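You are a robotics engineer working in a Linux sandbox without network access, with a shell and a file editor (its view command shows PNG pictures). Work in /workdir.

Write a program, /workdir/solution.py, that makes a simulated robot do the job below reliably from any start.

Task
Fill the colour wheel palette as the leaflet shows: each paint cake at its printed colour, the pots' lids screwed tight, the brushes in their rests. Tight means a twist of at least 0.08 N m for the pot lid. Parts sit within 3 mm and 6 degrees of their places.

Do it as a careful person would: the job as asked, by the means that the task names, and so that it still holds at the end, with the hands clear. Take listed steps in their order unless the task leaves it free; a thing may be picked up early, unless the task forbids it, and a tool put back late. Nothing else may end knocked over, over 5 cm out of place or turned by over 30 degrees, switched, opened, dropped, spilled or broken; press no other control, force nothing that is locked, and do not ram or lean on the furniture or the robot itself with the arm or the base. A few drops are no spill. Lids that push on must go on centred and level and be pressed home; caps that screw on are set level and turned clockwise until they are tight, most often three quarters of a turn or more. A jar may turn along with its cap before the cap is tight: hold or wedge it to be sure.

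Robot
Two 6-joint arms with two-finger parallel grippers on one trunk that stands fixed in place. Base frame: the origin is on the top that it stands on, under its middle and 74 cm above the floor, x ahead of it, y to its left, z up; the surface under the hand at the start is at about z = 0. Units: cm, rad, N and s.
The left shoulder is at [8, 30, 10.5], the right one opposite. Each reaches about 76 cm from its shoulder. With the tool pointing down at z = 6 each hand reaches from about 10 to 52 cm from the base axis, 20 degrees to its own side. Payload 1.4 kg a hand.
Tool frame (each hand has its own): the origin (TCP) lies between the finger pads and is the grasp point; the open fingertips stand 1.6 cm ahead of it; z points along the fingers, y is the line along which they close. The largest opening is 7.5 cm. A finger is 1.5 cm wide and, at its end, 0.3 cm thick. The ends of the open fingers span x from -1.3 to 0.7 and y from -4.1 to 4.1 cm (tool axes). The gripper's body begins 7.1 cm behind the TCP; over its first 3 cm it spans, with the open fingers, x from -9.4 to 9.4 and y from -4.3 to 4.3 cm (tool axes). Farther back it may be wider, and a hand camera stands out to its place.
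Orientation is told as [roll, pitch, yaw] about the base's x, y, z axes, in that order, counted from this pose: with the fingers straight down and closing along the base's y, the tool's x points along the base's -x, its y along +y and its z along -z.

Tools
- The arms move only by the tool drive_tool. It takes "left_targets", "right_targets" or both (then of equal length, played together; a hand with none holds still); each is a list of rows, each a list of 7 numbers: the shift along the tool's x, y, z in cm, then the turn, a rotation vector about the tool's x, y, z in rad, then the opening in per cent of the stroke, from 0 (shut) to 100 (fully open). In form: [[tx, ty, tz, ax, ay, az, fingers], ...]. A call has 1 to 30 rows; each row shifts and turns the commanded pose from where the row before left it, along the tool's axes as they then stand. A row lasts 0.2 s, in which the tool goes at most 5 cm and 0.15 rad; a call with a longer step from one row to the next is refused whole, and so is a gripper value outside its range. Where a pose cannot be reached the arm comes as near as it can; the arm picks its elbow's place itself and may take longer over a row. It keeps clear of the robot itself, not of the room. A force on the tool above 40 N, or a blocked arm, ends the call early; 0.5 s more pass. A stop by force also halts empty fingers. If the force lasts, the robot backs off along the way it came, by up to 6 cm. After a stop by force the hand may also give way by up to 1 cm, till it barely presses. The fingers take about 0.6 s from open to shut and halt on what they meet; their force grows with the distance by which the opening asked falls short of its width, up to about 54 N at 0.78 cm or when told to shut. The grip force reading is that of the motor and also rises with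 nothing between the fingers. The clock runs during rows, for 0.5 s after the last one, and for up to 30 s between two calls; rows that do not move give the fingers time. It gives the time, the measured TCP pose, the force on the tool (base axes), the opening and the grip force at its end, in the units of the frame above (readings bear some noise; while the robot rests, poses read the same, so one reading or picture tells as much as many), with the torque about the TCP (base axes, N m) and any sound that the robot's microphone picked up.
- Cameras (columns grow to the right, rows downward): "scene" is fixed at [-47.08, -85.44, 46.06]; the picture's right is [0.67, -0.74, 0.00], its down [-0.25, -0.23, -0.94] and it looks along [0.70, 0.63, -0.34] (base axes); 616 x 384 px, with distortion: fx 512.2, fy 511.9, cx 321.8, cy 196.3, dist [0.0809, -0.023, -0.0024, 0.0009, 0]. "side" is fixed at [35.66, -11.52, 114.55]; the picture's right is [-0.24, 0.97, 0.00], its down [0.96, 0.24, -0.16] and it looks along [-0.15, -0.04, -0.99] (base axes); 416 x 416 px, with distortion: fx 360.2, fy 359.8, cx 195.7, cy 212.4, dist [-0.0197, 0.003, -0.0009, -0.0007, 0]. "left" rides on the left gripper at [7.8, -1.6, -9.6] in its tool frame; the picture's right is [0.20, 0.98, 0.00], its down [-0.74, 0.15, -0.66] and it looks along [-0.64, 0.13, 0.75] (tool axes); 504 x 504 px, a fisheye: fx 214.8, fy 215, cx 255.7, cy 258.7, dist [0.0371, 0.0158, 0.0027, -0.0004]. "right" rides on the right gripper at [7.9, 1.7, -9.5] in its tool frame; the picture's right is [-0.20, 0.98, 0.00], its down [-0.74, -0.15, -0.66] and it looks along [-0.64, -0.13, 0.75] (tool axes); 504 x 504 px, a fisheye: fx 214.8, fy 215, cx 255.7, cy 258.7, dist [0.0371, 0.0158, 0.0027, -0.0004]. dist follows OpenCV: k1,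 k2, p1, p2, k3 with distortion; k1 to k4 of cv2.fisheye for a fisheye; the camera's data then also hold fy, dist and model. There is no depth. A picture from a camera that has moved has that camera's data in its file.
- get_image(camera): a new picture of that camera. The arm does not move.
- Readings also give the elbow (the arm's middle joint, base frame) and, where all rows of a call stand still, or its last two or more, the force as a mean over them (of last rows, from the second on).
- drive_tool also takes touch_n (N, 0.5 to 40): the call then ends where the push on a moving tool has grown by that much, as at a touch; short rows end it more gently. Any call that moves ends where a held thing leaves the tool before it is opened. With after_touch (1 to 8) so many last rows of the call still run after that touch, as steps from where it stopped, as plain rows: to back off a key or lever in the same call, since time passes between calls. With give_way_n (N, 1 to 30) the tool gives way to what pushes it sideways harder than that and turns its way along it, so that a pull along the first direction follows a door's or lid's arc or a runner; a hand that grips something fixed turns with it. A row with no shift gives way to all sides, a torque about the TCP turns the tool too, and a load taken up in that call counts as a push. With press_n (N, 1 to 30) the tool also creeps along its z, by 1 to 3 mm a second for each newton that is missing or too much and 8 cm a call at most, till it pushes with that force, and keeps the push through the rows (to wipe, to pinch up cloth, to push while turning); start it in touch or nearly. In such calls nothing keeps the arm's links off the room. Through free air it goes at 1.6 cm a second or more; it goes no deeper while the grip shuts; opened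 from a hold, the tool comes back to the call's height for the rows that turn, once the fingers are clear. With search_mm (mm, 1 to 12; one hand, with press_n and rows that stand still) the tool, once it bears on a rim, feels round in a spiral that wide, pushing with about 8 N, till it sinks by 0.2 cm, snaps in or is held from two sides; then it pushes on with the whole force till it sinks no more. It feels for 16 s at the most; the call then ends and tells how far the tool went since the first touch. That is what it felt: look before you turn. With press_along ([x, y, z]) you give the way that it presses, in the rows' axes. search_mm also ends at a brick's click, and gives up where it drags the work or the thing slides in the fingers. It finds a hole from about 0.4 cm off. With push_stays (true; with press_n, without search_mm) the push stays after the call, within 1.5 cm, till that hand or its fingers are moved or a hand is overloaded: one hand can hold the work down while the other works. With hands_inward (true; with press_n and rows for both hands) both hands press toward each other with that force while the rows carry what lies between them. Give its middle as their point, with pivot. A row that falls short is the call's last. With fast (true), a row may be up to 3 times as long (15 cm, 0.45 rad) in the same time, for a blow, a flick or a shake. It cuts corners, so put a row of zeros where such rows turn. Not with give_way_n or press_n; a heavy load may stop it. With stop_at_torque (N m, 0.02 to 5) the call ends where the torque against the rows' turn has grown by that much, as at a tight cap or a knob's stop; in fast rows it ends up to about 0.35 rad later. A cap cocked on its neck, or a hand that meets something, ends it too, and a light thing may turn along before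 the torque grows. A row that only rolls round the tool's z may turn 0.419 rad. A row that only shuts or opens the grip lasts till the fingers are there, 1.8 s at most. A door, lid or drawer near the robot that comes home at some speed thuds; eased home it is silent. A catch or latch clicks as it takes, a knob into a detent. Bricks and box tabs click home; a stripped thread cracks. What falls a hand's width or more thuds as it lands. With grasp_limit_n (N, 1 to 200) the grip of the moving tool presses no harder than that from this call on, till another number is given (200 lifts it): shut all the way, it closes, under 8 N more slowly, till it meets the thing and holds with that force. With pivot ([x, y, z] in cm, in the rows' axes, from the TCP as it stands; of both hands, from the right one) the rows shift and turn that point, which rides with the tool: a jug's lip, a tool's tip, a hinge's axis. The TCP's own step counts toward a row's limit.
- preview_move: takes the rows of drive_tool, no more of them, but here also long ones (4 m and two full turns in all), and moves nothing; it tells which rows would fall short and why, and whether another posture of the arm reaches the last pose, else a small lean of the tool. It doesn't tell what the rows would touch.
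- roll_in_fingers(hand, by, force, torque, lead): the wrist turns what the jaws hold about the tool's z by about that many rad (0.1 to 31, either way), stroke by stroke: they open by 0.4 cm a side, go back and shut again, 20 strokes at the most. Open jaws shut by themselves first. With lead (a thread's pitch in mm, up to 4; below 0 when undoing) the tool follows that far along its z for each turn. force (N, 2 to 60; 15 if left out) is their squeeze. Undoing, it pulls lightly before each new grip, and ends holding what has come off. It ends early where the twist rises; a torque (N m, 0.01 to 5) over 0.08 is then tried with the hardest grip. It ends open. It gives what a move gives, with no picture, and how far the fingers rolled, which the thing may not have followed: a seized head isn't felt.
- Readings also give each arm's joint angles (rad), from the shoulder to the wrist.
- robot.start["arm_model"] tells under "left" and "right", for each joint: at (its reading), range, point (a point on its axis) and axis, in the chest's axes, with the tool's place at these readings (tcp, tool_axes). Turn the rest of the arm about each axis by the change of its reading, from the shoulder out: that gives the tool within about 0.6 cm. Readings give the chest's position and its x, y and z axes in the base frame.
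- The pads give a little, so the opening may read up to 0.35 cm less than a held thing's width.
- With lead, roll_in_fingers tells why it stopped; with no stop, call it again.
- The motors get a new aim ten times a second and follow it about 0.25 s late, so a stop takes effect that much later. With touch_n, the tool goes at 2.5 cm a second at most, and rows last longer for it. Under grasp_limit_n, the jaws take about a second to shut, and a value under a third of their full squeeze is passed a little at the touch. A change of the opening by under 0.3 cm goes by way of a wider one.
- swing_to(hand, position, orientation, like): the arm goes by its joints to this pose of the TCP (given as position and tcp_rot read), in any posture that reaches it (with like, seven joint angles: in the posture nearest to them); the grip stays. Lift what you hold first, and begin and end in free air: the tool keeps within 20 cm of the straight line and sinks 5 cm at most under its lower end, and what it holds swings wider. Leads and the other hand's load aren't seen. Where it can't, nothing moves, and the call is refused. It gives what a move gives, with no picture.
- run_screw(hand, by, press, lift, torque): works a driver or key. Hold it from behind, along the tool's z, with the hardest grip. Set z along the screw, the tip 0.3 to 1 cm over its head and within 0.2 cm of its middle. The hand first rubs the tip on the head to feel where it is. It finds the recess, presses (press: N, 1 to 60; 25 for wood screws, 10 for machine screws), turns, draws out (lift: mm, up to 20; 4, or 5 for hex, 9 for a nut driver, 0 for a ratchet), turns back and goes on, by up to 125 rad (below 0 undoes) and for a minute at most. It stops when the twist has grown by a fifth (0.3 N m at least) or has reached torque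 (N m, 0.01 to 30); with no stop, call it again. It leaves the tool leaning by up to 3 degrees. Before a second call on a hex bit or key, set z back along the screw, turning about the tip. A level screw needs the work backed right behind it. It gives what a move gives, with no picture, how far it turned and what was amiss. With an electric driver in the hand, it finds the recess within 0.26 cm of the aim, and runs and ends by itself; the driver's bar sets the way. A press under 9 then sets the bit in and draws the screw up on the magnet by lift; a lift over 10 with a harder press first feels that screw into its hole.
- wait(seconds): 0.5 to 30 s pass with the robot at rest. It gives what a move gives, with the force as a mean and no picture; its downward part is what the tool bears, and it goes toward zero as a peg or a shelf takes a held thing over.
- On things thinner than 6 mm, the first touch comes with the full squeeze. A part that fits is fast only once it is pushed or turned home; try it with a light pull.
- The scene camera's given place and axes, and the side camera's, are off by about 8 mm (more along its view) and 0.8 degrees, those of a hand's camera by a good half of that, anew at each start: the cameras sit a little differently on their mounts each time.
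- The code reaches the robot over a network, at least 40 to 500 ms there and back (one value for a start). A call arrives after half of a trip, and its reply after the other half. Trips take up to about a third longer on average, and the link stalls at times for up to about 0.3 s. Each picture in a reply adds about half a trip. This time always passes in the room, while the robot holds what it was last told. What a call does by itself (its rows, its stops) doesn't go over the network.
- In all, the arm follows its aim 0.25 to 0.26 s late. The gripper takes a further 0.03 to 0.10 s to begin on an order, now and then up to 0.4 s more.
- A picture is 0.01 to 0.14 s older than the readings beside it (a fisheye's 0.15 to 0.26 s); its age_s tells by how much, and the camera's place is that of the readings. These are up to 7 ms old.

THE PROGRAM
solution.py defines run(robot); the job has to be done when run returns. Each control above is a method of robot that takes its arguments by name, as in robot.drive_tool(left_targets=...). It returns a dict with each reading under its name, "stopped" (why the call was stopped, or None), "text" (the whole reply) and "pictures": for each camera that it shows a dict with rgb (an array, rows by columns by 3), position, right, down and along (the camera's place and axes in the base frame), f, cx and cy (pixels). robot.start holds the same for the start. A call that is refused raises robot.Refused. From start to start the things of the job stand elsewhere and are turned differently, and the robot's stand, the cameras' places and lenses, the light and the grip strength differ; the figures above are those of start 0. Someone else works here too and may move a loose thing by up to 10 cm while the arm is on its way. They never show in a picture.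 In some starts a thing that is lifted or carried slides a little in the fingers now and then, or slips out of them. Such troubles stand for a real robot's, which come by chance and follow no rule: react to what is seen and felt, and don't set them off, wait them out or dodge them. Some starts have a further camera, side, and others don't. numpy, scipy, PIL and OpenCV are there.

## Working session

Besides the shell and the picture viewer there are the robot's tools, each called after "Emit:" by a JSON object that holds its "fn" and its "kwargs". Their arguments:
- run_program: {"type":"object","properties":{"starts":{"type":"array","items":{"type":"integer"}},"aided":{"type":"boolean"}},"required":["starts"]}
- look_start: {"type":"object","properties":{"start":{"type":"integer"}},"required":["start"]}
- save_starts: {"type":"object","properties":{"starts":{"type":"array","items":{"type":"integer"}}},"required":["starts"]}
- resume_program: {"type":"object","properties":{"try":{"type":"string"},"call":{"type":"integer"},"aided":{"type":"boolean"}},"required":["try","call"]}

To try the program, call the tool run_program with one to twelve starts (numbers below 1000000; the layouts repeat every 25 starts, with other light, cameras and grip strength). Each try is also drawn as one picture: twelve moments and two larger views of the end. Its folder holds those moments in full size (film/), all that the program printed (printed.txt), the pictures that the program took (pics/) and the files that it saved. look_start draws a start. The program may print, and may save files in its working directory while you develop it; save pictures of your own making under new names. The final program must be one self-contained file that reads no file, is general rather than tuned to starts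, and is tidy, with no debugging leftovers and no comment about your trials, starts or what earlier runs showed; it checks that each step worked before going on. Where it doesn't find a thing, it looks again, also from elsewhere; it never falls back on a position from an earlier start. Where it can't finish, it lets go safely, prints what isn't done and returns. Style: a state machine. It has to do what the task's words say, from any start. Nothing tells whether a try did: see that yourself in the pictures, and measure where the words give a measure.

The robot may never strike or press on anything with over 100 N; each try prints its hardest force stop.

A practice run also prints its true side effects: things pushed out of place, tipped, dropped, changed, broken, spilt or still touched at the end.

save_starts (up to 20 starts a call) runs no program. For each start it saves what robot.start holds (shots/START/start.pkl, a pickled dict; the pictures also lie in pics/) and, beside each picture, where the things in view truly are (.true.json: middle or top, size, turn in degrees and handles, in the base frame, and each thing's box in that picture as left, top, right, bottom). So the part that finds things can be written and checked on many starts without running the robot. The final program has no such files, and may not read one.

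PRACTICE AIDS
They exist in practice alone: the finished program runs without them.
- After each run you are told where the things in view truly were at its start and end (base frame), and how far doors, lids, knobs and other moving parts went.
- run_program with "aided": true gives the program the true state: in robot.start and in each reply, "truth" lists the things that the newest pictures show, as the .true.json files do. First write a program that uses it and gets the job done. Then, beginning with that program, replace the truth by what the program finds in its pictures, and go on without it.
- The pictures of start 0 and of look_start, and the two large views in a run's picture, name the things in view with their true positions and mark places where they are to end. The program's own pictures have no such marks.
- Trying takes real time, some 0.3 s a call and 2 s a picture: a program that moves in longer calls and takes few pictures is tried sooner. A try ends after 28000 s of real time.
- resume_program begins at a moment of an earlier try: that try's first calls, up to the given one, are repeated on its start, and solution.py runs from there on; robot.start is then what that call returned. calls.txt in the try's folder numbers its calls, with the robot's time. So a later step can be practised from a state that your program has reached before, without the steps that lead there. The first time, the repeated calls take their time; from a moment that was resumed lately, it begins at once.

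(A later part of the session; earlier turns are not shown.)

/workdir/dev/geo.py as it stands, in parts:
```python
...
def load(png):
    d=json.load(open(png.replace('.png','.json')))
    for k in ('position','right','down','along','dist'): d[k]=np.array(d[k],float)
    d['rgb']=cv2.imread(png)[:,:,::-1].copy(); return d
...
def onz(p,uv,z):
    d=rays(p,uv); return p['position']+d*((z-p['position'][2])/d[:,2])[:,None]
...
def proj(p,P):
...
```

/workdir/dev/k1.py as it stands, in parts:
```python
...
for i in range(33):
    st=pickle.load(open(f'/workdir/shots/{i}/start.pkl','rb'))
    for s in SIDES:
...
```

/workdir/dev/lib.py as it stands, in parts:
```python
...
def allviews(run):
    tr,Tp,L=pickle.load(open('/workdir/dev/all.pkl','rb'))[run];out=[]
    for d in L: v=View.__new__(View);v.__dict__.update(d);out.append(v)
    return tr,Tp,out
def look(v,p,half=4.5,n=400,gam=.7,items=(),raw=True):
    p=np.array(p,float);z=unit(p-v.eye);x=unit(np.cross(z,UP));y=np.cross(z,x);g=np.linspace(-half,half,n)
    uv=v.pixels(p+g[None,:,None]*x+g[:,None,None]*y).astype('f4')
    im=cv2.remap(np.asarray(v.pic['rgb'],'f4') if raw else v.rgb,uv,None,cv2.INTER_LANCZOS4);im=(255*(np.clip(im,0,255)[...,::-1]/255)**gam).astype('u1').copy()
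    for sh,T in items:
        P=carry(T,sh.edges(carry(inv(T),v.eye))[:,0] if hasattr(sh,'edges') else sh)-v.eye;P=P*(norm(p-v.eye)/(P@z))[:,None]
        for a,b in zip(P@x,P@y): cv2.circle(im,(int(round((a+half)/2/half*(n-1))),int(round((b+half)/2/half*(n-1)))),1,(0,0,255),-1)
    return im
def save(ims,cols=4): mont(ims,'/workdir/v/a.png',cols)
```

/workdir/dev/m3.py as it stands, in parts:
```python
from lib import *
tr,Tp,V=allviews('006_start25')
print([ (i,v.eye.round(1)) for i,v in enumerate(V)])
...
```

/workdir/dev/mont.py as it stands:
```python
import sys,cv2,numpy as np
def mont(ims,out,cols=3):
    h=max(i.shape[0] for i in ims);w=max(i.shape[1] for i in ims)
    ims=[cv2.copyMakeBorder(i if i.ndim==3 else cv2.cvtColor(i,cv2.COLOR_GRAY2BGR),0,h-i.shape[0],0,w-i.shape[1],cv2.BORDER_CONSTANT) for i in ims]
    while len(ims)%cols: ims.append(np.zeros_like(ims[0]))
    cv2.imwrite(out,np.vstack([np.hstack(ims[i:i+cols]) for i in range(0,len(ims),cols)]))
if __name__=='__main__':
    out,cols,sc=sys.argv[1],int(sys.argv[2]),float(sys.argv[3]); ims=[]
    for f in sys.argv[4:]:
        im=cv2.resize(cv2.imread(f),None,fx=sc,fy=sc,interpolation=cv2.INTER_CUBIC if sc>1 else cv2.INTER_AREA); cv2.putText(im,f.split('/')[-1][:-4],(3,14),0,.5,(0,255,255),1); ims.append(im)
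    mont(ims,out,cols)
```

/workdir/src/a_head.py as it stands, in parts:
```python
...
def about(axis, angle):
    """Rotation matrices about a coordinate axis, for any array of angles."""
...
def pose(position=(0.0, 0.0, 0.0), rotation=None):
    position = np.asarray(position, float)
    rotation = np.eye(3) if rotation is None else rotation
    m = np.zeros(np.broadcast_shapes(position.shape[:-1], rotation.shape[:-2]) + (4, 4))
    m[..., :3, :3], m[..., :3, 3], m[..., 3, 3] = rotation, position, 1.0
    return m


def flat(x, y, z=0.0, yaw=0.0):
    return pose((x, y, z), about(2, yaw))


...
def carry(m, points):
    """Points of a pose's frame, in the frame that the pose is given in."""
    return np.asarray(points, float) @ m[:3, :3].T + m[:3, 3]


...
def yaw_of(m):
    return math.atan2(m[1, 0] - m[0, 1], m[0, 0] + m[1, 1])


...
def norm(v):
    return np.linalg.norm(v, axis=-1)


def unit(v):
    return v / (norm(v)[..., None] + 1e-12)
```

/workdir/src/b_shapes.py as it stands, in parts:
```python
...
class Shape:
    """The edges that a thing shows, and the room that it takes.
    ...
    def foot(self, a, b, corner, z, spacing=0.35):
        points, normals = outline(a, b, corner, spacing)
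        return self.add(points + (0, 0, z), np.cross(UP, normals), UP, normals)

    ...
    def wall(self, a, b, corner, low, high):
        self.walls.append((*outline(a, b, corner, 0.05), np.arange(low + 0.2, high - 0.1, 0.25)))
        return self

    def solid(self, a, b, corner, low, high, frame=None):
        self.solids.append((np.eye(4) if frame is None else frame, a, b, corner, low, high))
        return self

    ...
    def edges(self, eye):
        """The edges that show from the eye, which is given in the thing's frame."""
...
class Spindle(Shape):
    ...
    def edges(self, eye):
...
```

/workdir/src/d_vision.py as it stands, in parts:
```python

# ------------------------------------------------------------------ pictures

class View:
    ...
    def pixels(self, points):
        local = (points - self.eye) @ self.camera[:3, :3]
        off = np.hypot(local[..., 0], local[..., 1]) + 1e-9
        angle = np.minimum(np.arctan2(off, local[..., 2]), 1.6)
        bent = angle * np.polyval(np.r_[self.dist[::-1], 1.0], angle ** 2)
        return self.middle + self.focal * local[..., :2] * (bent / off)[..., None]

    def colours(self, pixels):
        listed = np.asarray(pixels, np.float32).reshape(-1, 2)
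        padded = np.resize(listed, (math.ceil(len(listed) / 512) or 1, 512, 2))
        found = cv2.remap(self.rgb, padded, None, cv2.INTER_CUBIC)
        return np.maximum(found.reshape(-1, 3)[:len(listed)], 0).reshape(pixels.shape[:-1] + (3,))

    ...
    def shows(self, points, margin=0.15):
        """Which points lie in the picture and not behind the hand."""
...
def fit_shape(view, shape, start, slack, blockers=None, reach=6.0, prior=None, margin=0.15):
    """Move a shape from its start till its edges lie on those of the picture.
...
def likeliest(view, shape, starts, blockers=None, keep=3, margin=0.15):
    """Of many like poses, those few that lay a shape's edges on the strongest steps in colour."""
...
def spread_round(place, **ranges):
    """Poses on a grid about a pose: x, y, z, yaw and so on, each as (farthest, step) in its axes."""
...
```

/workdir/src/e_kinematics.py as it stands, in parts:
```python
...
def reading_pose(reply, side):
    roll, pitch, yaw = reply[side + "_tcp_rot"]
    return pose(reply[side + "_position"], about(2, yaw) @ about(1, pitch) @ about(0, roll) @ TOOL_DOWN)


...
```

View /workdir/v/a.png

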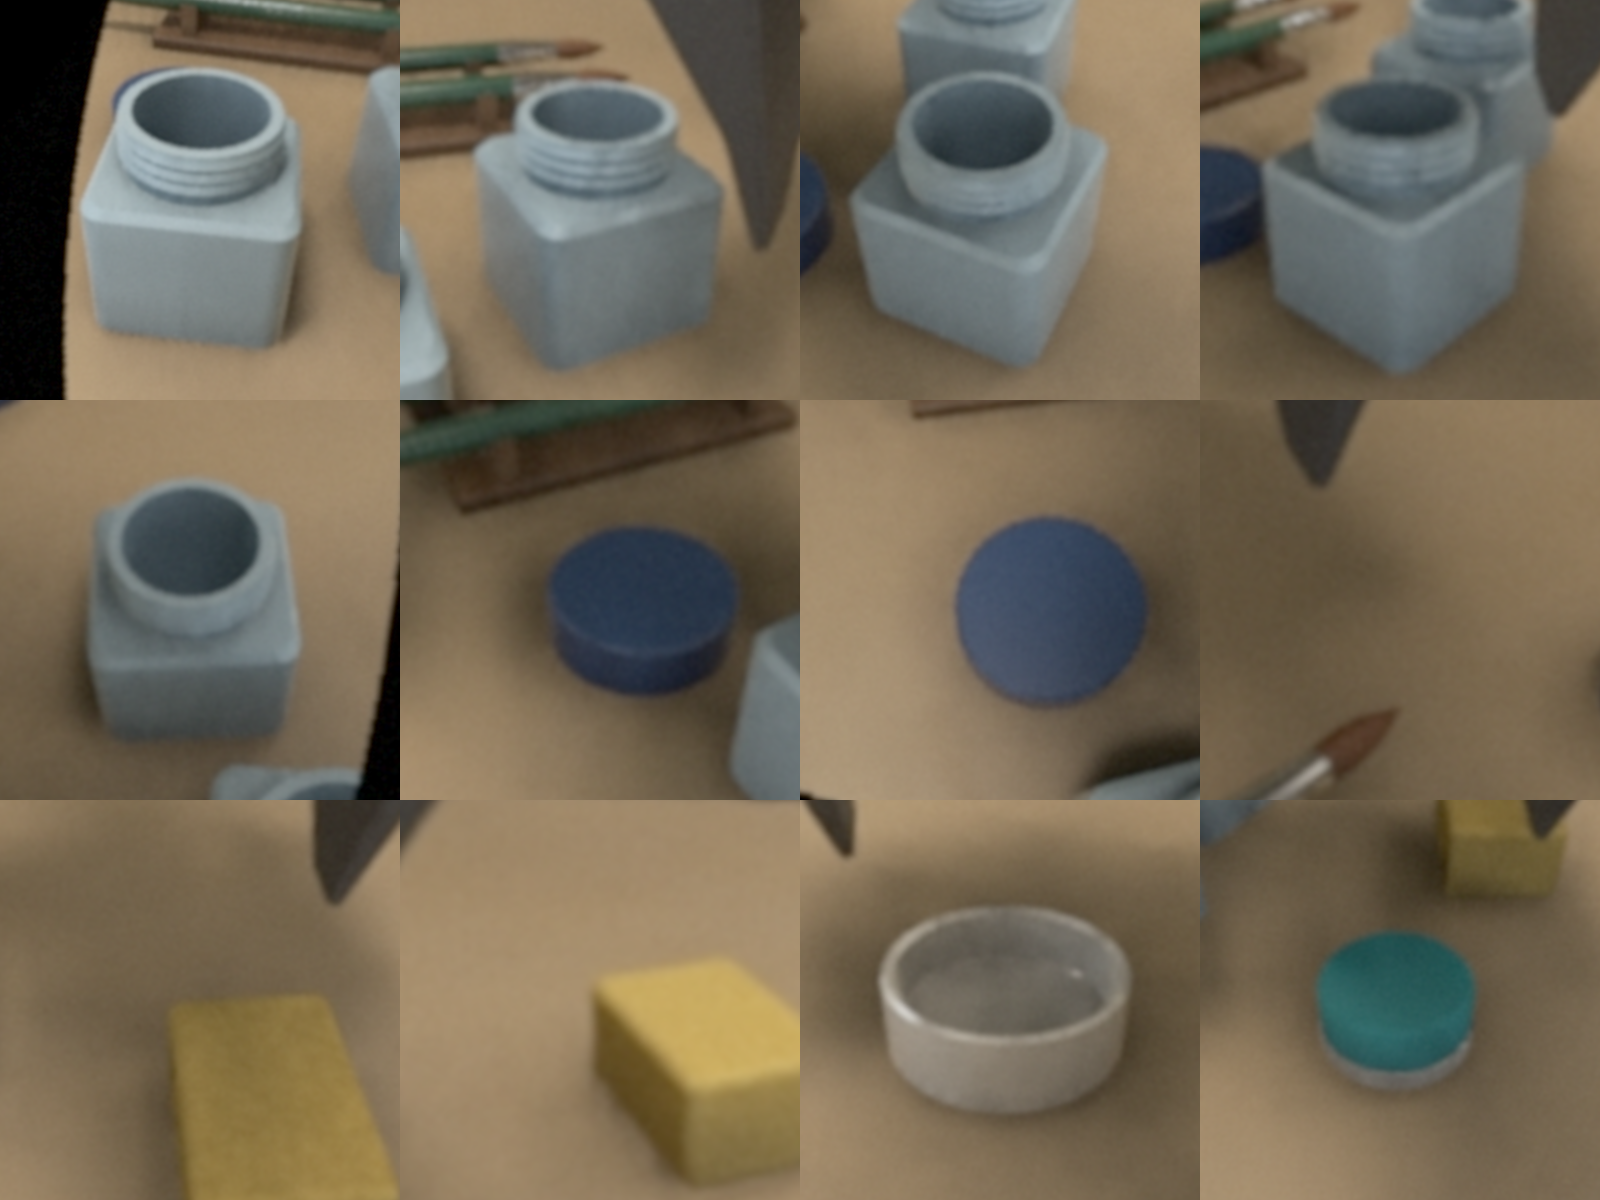

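```bash
cd /workdir/dev; cat > m4.py <<'E'
from lib import *
from scipy.optimize import minimize
tr,Tp,V=allviews('006_start25')
def puck(r,h): return Shape().top(r,r,r,h,spacing=.25).foot(r,r,r,0,.25).wall(r,r,r,0,h).solid(r,r,r,0,h)
def box(a,b,c,h): return Shape().top(a,b,c,h,spacing=.25).foot(a,b,c,0,.25).wall(a,b,c,0,h).solid(a,b,c,0,h)
def pot(a,c,h,ro,ri,H): return Shape().top(a,a,c,h).foot(a,a,c,0).wall(a,a,c,0,h).solid(a,a,c,0,h).top(ri,ri,ri,H,side=-1).top(ro,ro,ro,H).wall(ro,ro,ro,h,H).solid(ro,ro,ro,h,H)
def dish(ro,ri,h): return Shape().top(ro,ro,ro,h).top(ri,ri,ri,h,side=-1).foot(ro,ro,ro,0).wall(ro,ro,ro,0,h).solid(ro,ro,ro,0,h)
def strength(v,sh,T):
    rows=sh.edges(carry(inv(T),v.eye));P=carry(T,rows[:,0]);ok=v.shows(P);rows=rows[ok];P=P[ok];u=v.pixels(P);n=unit(v.pixels(P+.02*rows[:,1]@T[:3,:3].T)-u)[:,::-1]*(1,-1)
    a,b=v.colours(u+.6*n),v.colours(u-.6*n);return np.sqrt(norm(a-b)/((a+b).mean(1)/2+20)+.002).mean()
ims=[]
def measure(name,make,x0,obs,free=(0,1)):
    x=np.array(x0,float);Ts=[]
    for i,T in obs:
        S=likeliest(V[i],make(*x),spread_round(T,x=(2,.2),y=(2,.2),yaw=(.6 if 5 in free else 0,.1)));Ts.append(max((fit_shape(V[i],make(*x),s,[1,1,.02,.001,.001,.2 if 5 in free else .001],reach=4) for s in S),key=lambda f:f.share).place)
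    for it in range(4):
        def f(y):
            sh=make(*y);return -sum(strength(V[i],sh,T) for (i,_),T in zip(obs,Ts))
        x=minimize(f,x,method='Nelder-Mead',options=dict(initial_simplex=np.r_[[x],x+.06*np.eye(len(x))],xatol=.005,fatol=1e-4,maxfev=120)).x
        F=[fit_shape(V[i],make(*x),T,[1,1,.002,.001,.001,.2 if 5 in free else .001],reach=2) for (i,_),T in zip(obs,Ts)];Ts=[f.place for f in F]
    print(name,x,[(f.place[:3,3].round(2).tolist(),round(np.degrees(yaw_of(f.place))),round(f.share,2)) for f in F])
    for (i,_),T in list(zip(obs,Ts))[:3]: ims.append(look(V[i],T[:3,3]+UP*1.5,items=[(make(*x),T)]))
measure('pot',pot,[2.2,.35,3.6,1.75,1.45,5],[(18,flat(31.4,-44.6,0,-1.64)),(17,flat(31.4,-44.6,0,-1.64)),(0,flat(34,-51.2,0,-1.52)),(18,flat(34,-51.2,0,-1.52)),(5,flat(34,-51.2,0,-1.52))],(0,1,5))
measure('lid',puck,[2.1,1.5],[(17,flat(37.5,-43.5)),(0,flat(37.5,-43.5)),(5,flat(37.5,-43.5)),(16,flat(37.5,-43.5))])
measure('cake',puck,[1.8,1.8],[(15,flat(22,-45)),(16,flat(22,-45)),(19,flat(37.2,2.8)),(20,flat(37.4,10)),(15,flat(13.3,-49.4))])
measure('dish',dish,[2.7,2.45,2],[(20,flat(47.2,4.7)),(19,flat(47.2,4.7))])
p=geo.onz(V[18].pic|{'position':V[18].eye,'right':V[18].camera[:3,0],'down':V[18].camera[:3,1],'along':V[18].camera[:3,2]},[(207,170)],1.5)[0];print(p)
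measure('sponge',box,[2.6,1.7,.15,2.2],[(18,flat(*p[:2],0,1.57)),(16,flat(*p[:2],0,1.57)),(15,flat(*p[:2],0,1.57))],(0,1,5))
save(ims)
E
time python m4.py
```

```text
pot [2.178 0.542 3.551 1.692 1.346 4.874] [([31.47, -44.59, -0.01], -95, np.float64(0.73)), ([31.7, -44.39, -0.03], -93, np.float64(0.92)), ([34.18, -51.09, -0.02], -87, np.float64(0.86)), ([33.7, -51.0, -0.01], -87, np.float64(0.67)), ([34.24, -50.95, -0.02], -87, np.float64(0.92))]
lid [2.032 1.491] [([37.66, -43.05, -0.03], 0, np.float64(0.76)), ([37.82, -43.43, -0.03], 0, np.float64(0.89)), ([37.95, -43.26, -0.03], 0, np.float64(0.87)), ([37.16, -43.04, -0.01], 0, np.float64(0.71))]
cake [1.671 1.801] [([21.88, -44.62, -0.0], 0, np.float64(0.66)), ([22.13, -44.67, -0.0], 0, np.float64(0.59)), ([37.13, 2.75, -0.0], 0, np.float64(0.8)), ([37.47, 9.81, -0.01], 0, np.float64(0.64)), ([13.52, -49.08, -0.0], 0, np.float64(0.66))]
dish [2.689 2.364 1.974] [([47.16, 4.53, -0.02], 0, np.float64(0.78)), ([47.14, 4.73, -0.01], 0, np.float64(0.63))]
[ 23.058 -52.768   1.5  ]
sponge [2.453 1.654 0.233 2.089] [([23.37, -53.23, -0.0], 119, np.float64(0.67)), ([23.27, -53.33, -0.03], 121, np.float64(0.94)), ([23.18, -52.85, 0.0], 115, np.float64(0.8))]
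real	0m19.076s
user	0m18.035s
sys	0m1.071s
```

View /workdir/v/a.png

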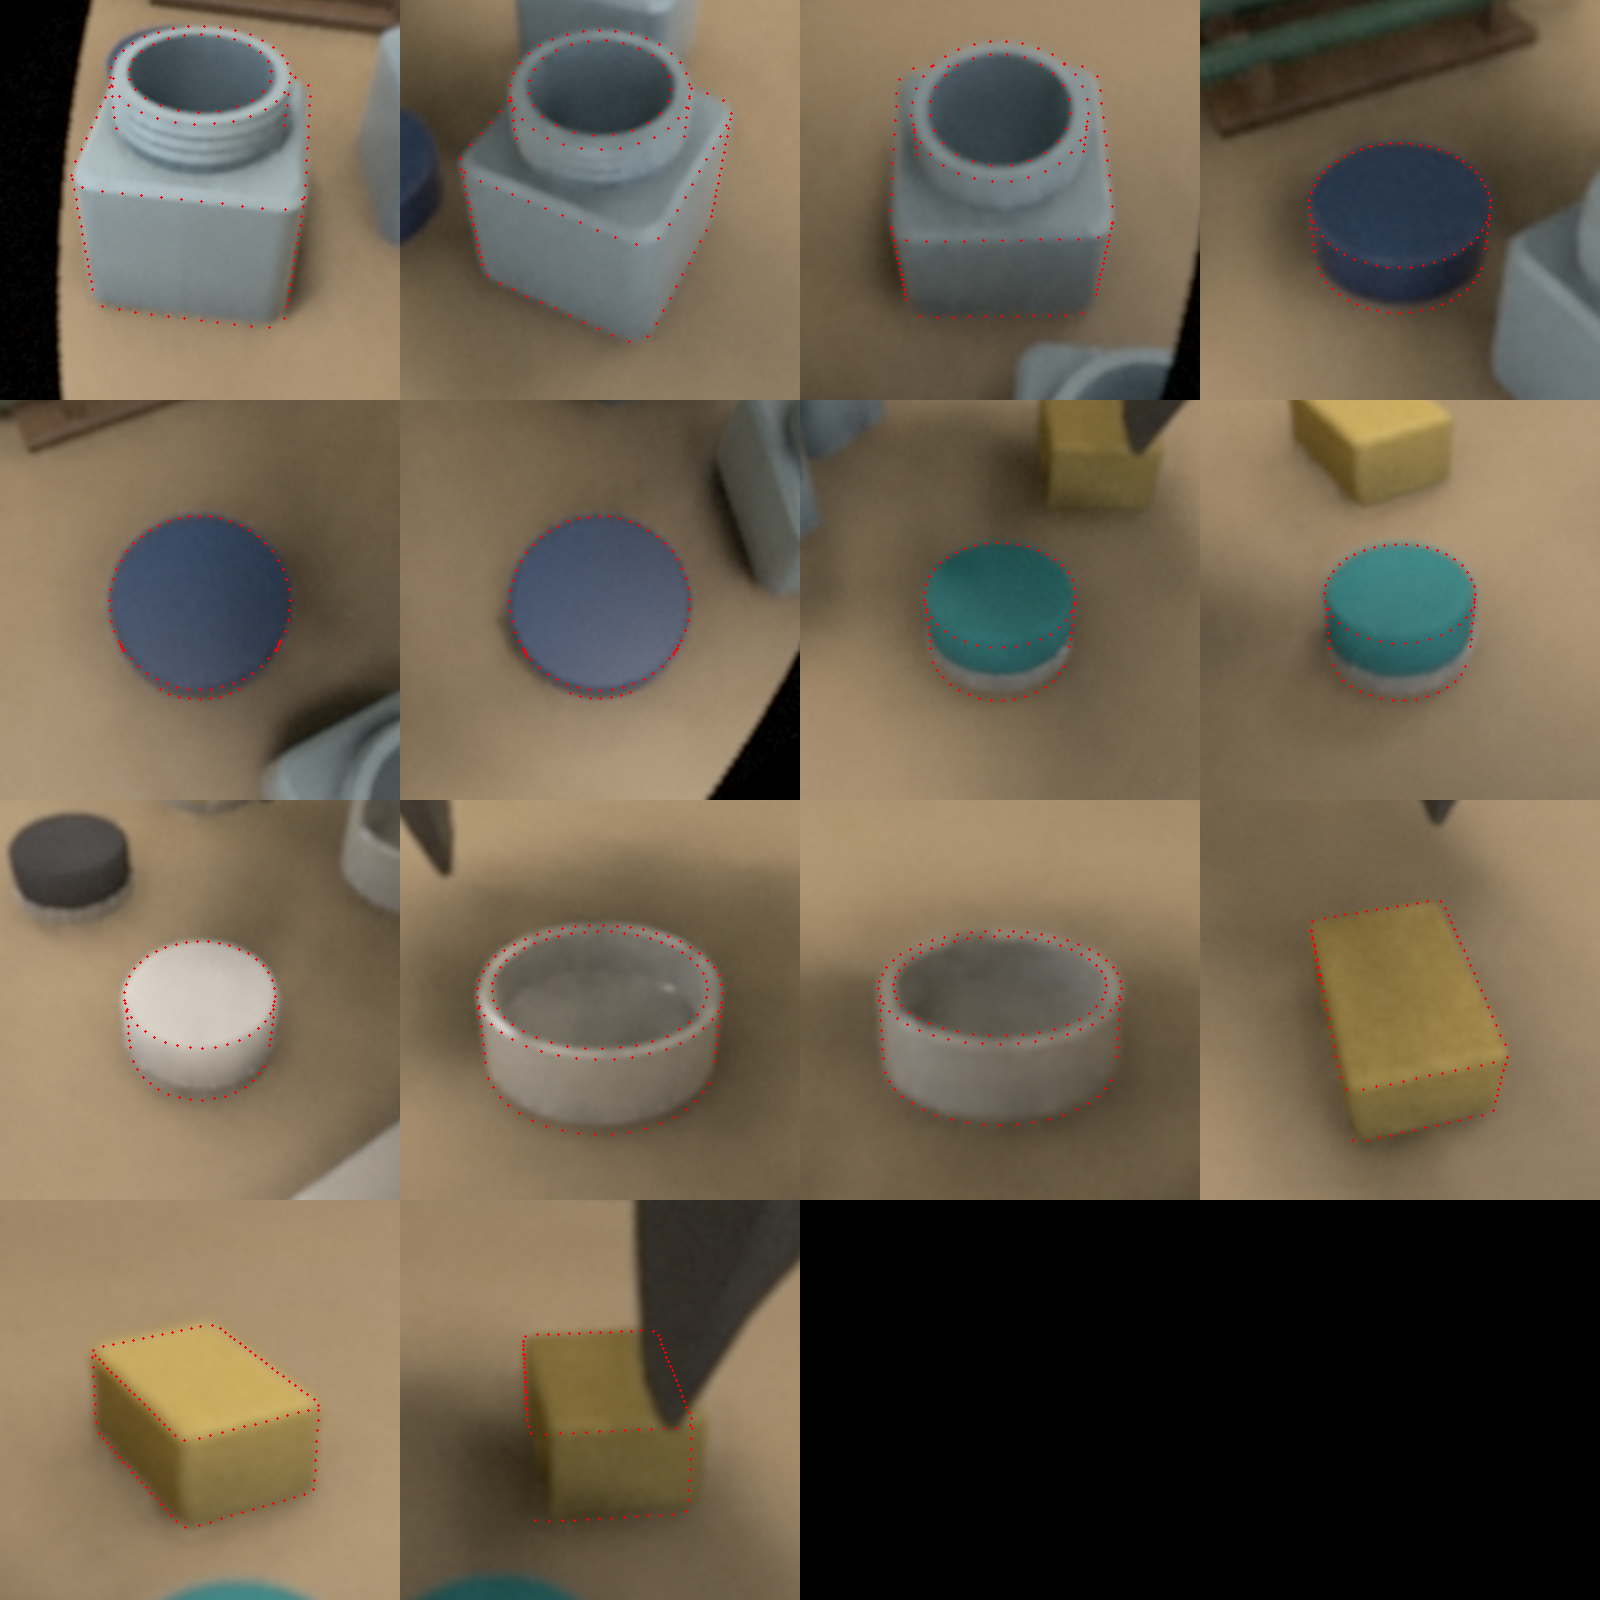

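```bash
cd /workdir/dev; cat >> lib.py <<'E'
def ortho(v,T,x0,x1,y0,y1,z,s=40,gam=.7,grid=1):
    a,b=np.meshgrid(np.arange(x0,x1,1/s),np.arange(y1,y0,-1/s));P=carry(T,np.stack([a,b,a*0+z],-1))
    im=cv2.remap(np.asarray(v.pic['rgb'],'f4'),v.pixels(P).astype('f4'),None,cv2.INTER_LANCZOS4);im=(255*(np.clip(im,0,255)[...,::-1]/255)**gam).astype('u1').copy()
    if grid:
        for x in range(math.ceil(x0),math.ceil(x1),grid):
            cv2.putText(im,str(x),(int((x-x0)*s)-6,12),0,.4,(0,0,255),1)
            for y in range(math.ceil(y0),math.ceil(y1),grid): cv2.circle(im,(int((x-x0)*s),int((y1-y)*s)),1,(0,0,255),-1)
        for y in range(math.ceil(y0),math.ceil(y1),grid): cv2.putText(im,str(y),(0,int((y1-y)*s)+4),0,.4,(0,0,255),1)
    return im
E
cat > m5.py <<'E'
from lib import *
tr,Tp,V=allviews('006_start25')
T=flat(45,-52,0,-np.pi/2)
save([ortho(V[i],T,-12,12,-6,6,1.5,33) for i in (0,1,2,3,4,5)],2)
E
python m5.py
```

```text
(no output)
```

View /workdir/v/a.png

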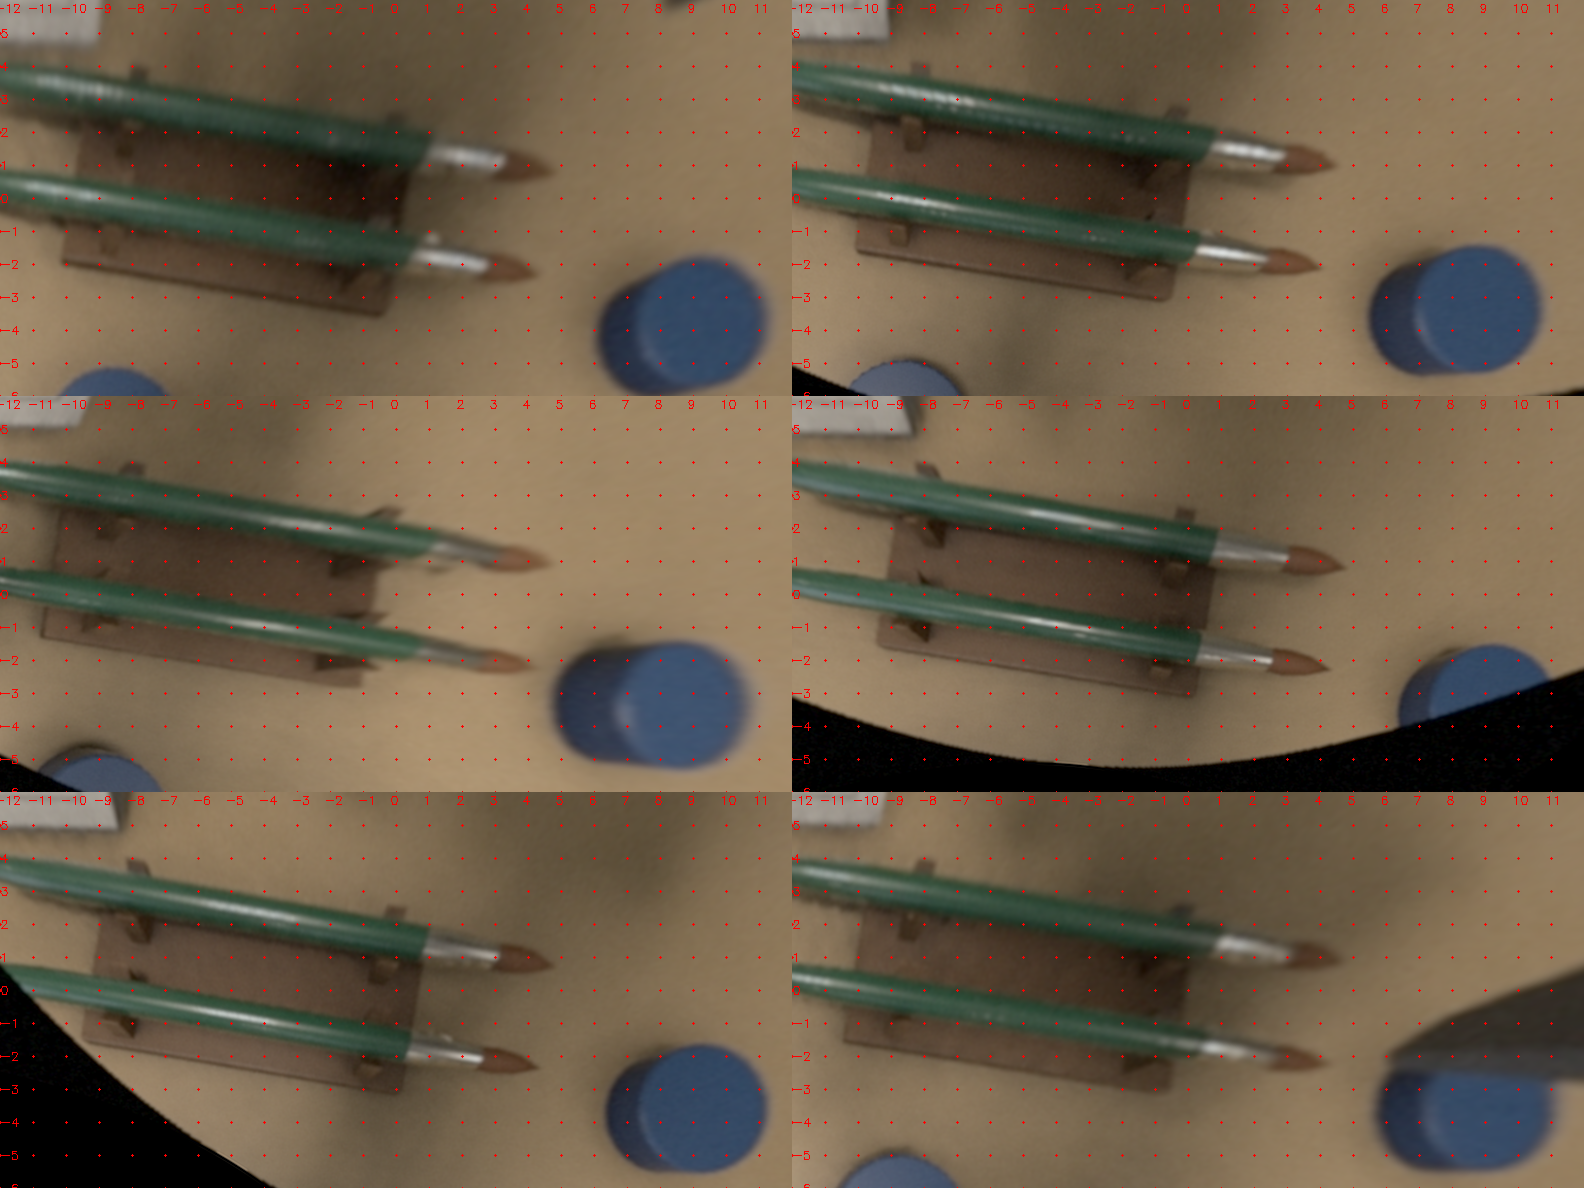

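```bash
cd /workdir/dev; cat > m5.py <<'E'
from lib import *
tr,Tp,V=allviews('006_start25')
T=flat(45,-52,0,-np.pi/2)@flat(-4.6,.75,0,np.radians(-9.2))
ims=[ortho(V[i],T,-10,10,-3.5,3.5,1.5,40) for i in (1,2,3,5)]
for i in (11,12,13,14):
    v=V[i];f=fit_shape(v,PALETTE,Tp,[1,1,.5,.03,.03,.03],reach=5);ims.append(ortho(v,f.place,-12,8,-14.5,-7.5,2.4,40))
tr,Tp,W=allviews('005_start4')
for v in W[:16]: print(carry(inv(Tp),v.eye))
save(ims,2)
E
python m5.py
```

```text
[  3.728 -10.558  19.348]
[  6.236 -15.693  19.044]
[13.482 -9.092 16.528]
[-2.31  -2.716 18.652]
[  3.649 -15.07   16.025]
[15.07  -8.672 17.404]
[  6.239 -13.11   18.802]
[16.896  0.256 15.875]
[-0.571 -8.306 19.384]
[-3.661 -4.184 15.284]
[  5.063 -14.286  15.713]
[ 5.099 -4.185 18.584]
[ -2.856 -12.982  16.718]
[ 8.429 -5.03  17.14 ]
[ 2.169 -0.459 19.449]
[ -4.259 -13.757  19.946]
```

View /workdir/v/a.png

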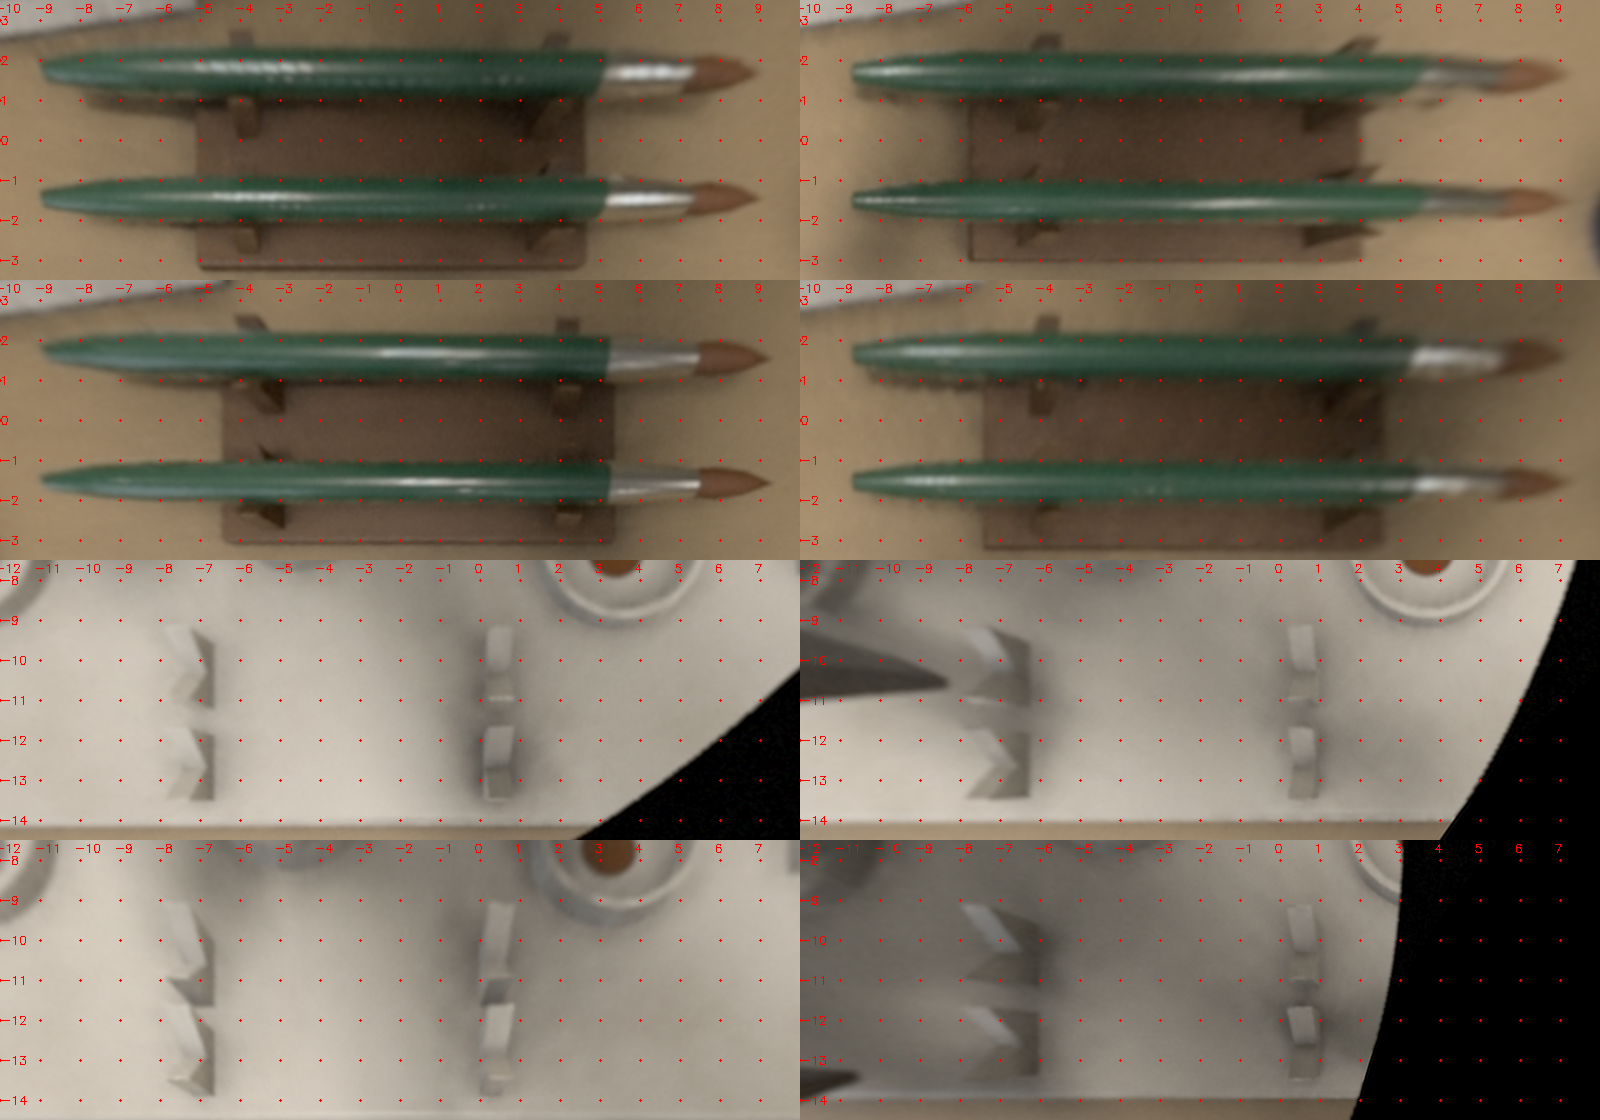

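```bash
cd /workdir/dev; cat > m6.py <<'E'
from lib import *
tr,Tp,V=allviews('006_start25')
# leaflet frame: x along the foot (toward -y), y up the sheet
def sheet(x,y,yaw,lean): return flat(x,y,0,yaw)@pose(rotation=about(0,np.pi/2-lean))
T=sheet(50.9,-21,-np.pi/2,np.radians(32))
ims=[ortho(V[i],T,8,23,-1,13,0,50) for i in (2,7,8,6)]
save(ims,2)
E
python m6.py
```

```text
(no output)
```

View /workdir/v/a.png

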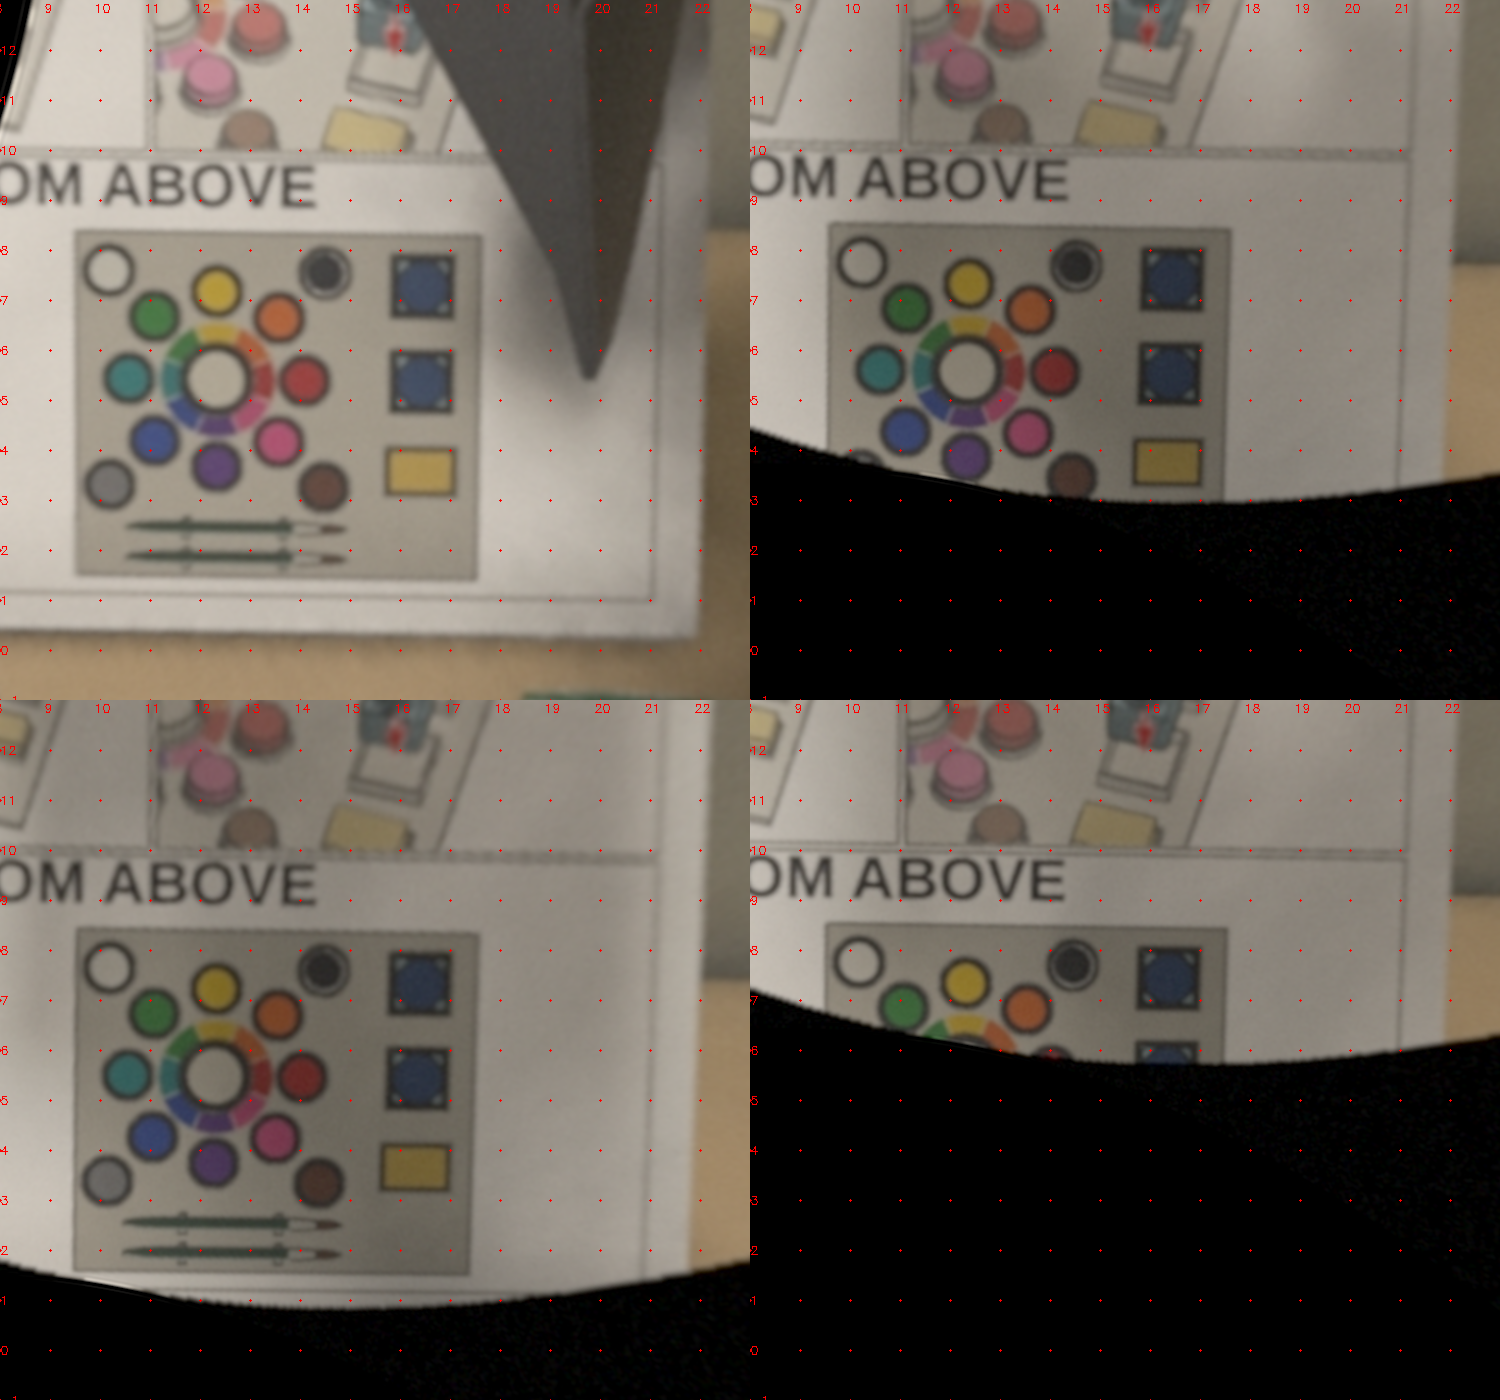

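```bash
cd /workdir/dev; cat > h1.py <<'E'
from lib import *
ims=[]
def plane(p,T,ax,ay,x0,x1,y0,y1,lev,s=14):
    a,b=np.meshgrid(np.arange(x0,x1,1/s),np.arange(y0,y1,1/s));P=np.zeros(a.shape+(3,))+lev;P[...,ax]=a;P[...,ay]=b
    im=cv2.remap(p['rgb'][...,::-1].astype('f4'),geo.proj(p,carry(T,P)).astype('f4'),None,cv2.INTER_LANCZOS4);im=(255*(np.clip(im,0,255)/255)**.55).astype('u1').copy()
    for x in range(x0,x1,2):
        if x%4==0: cv2.putText(im,str(x),(int((x-x0)*s)-6,12),0,.4,(0,0,255),1)
        for y in range(y0,y1,2): cv2.circle(im,(int((x-x0)*s),int((y-y0)*s)),1,(0,0,255) if x*y else (0,255,255),-1)
    for y in range(y0,y1,2):
        if y%4==0: cv2.putText(im,str(y),(0,int((y-y0)*s)+4),0,.4,(0,0,255),1)
    return im
c=[]
for i in range(33):
    st=pickle.load(open(f'/workdir/shots/{i}/start.pkl','rb'));p=st['pictures']['scene']
    for k in('position','right','down','along','dist'):p[k]=np.array(p[k])
    for s in SIDES:
        T=reading_pose(st,s);e=carry(inv(T),p['position']);u=geo.proj(p,carry(T,[0,0,-10]))
        if 50<u[0]<570 and 50<u[1]<340:c.append((i,s,e,p,T))
for n,(i,s,e,p,T) in enumerate(sorted(c,key=lambda t:-abs(unit(t[2])[1])/norm(t[2]))[:6]): print(i,s,e);ims.append(plane(p,T,0,2,-16,14,-30,4,0))
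for n,(i,s,e,p,T) in enumerate(sorted(c,key=lambda t:-abs(unit(t[2])[0])/norm(t[2]))[:2]): print(i,s,e);ims.append(plane(p,T,1,2,-16,14,-30,4,-4))
save(ims,4)
E
python h1.py
```

```text
32 right [-21.567 -50.65  -20.652]
18 right [ 19.555 -69.889 -21.134]
1 right [-32.377 -50.044 -23.618]
3 right [-31.85  -49.473 -27.099]
23 right [ 17.316 -76.615 -23.43 ]
6 right [-41.409 -48.575 -21.478]
0 right [ 65.6   -23.674 -33.777]
12 left [ 87.862  15.677 -36.134]
```

View /workdir/v/a.png

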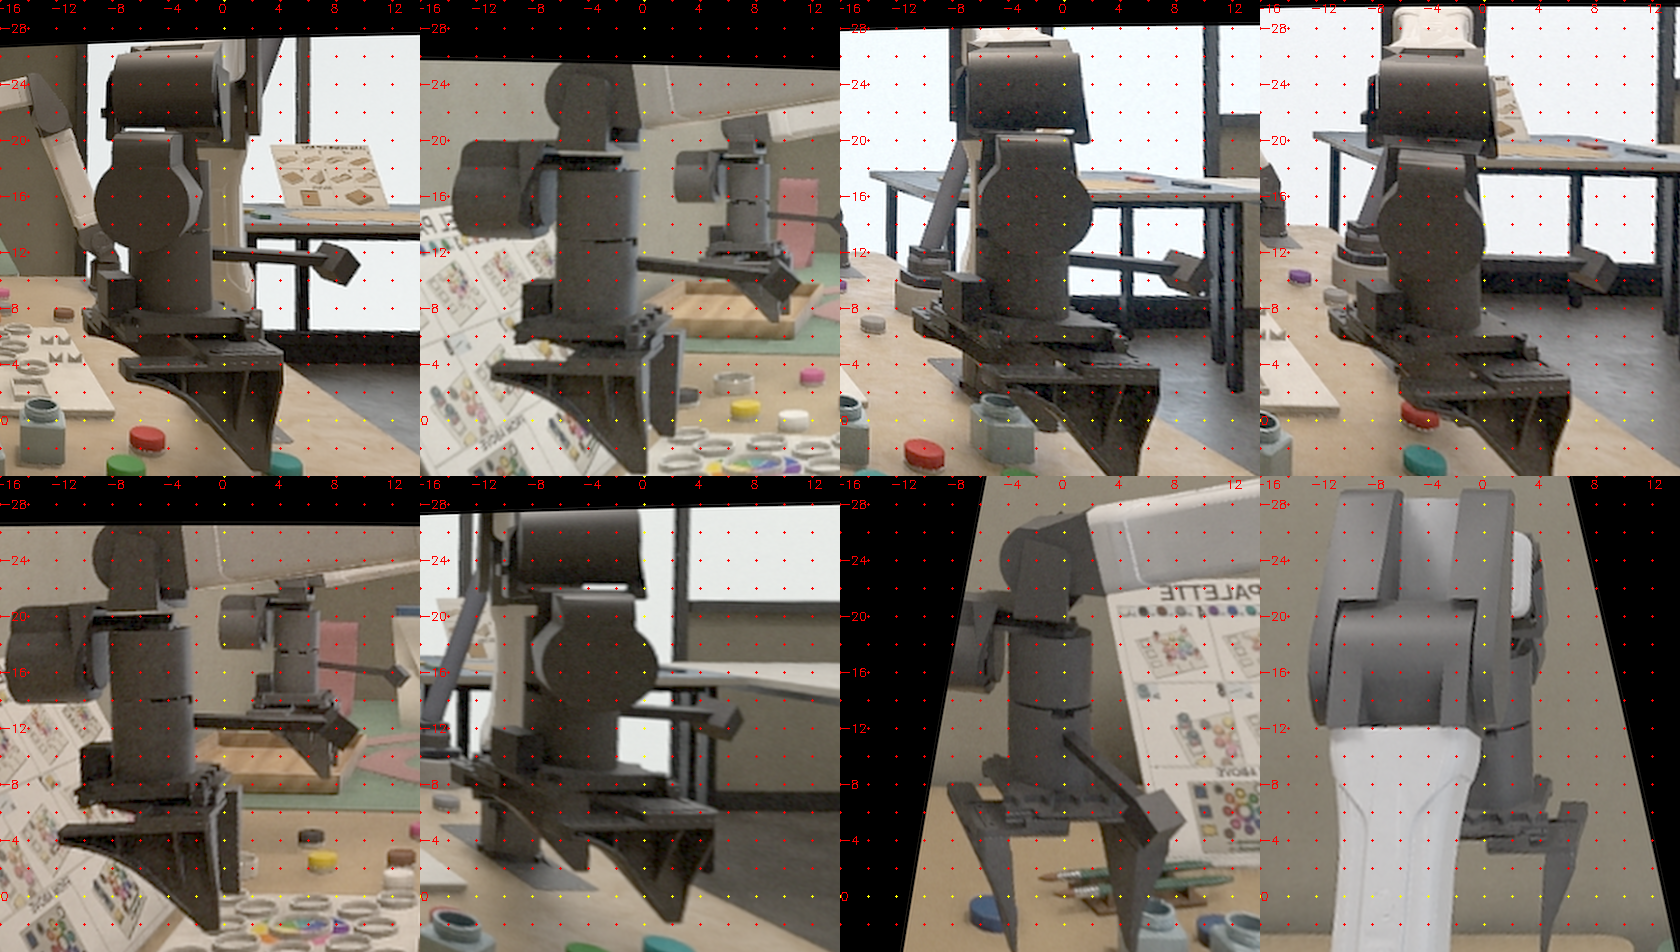

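```bash
cd /workdir/dev; cat > h2.py <<'E'
from lib import *
ims=[]
for i in range(25):
    p=geo.load(f'/workdir/shots/{i}/pics/000_side.png')
    im=geo.plane(p,[85,65,0],[0,-1,0],[-1,0,0],150,110,2.3)
    for y in (30,-30):
        for r in(20,45): cv2.circle(im,(int((65-y)*2.3),int(79*2.3)),int(r*2.3),(0,255,255),1)
    cv2.putText(im,str(i),(3,14),0,.5,(0,255,255),1);ims.append(im)
save(ims,5)
E
python h2.py
```

```text
(no output)
```

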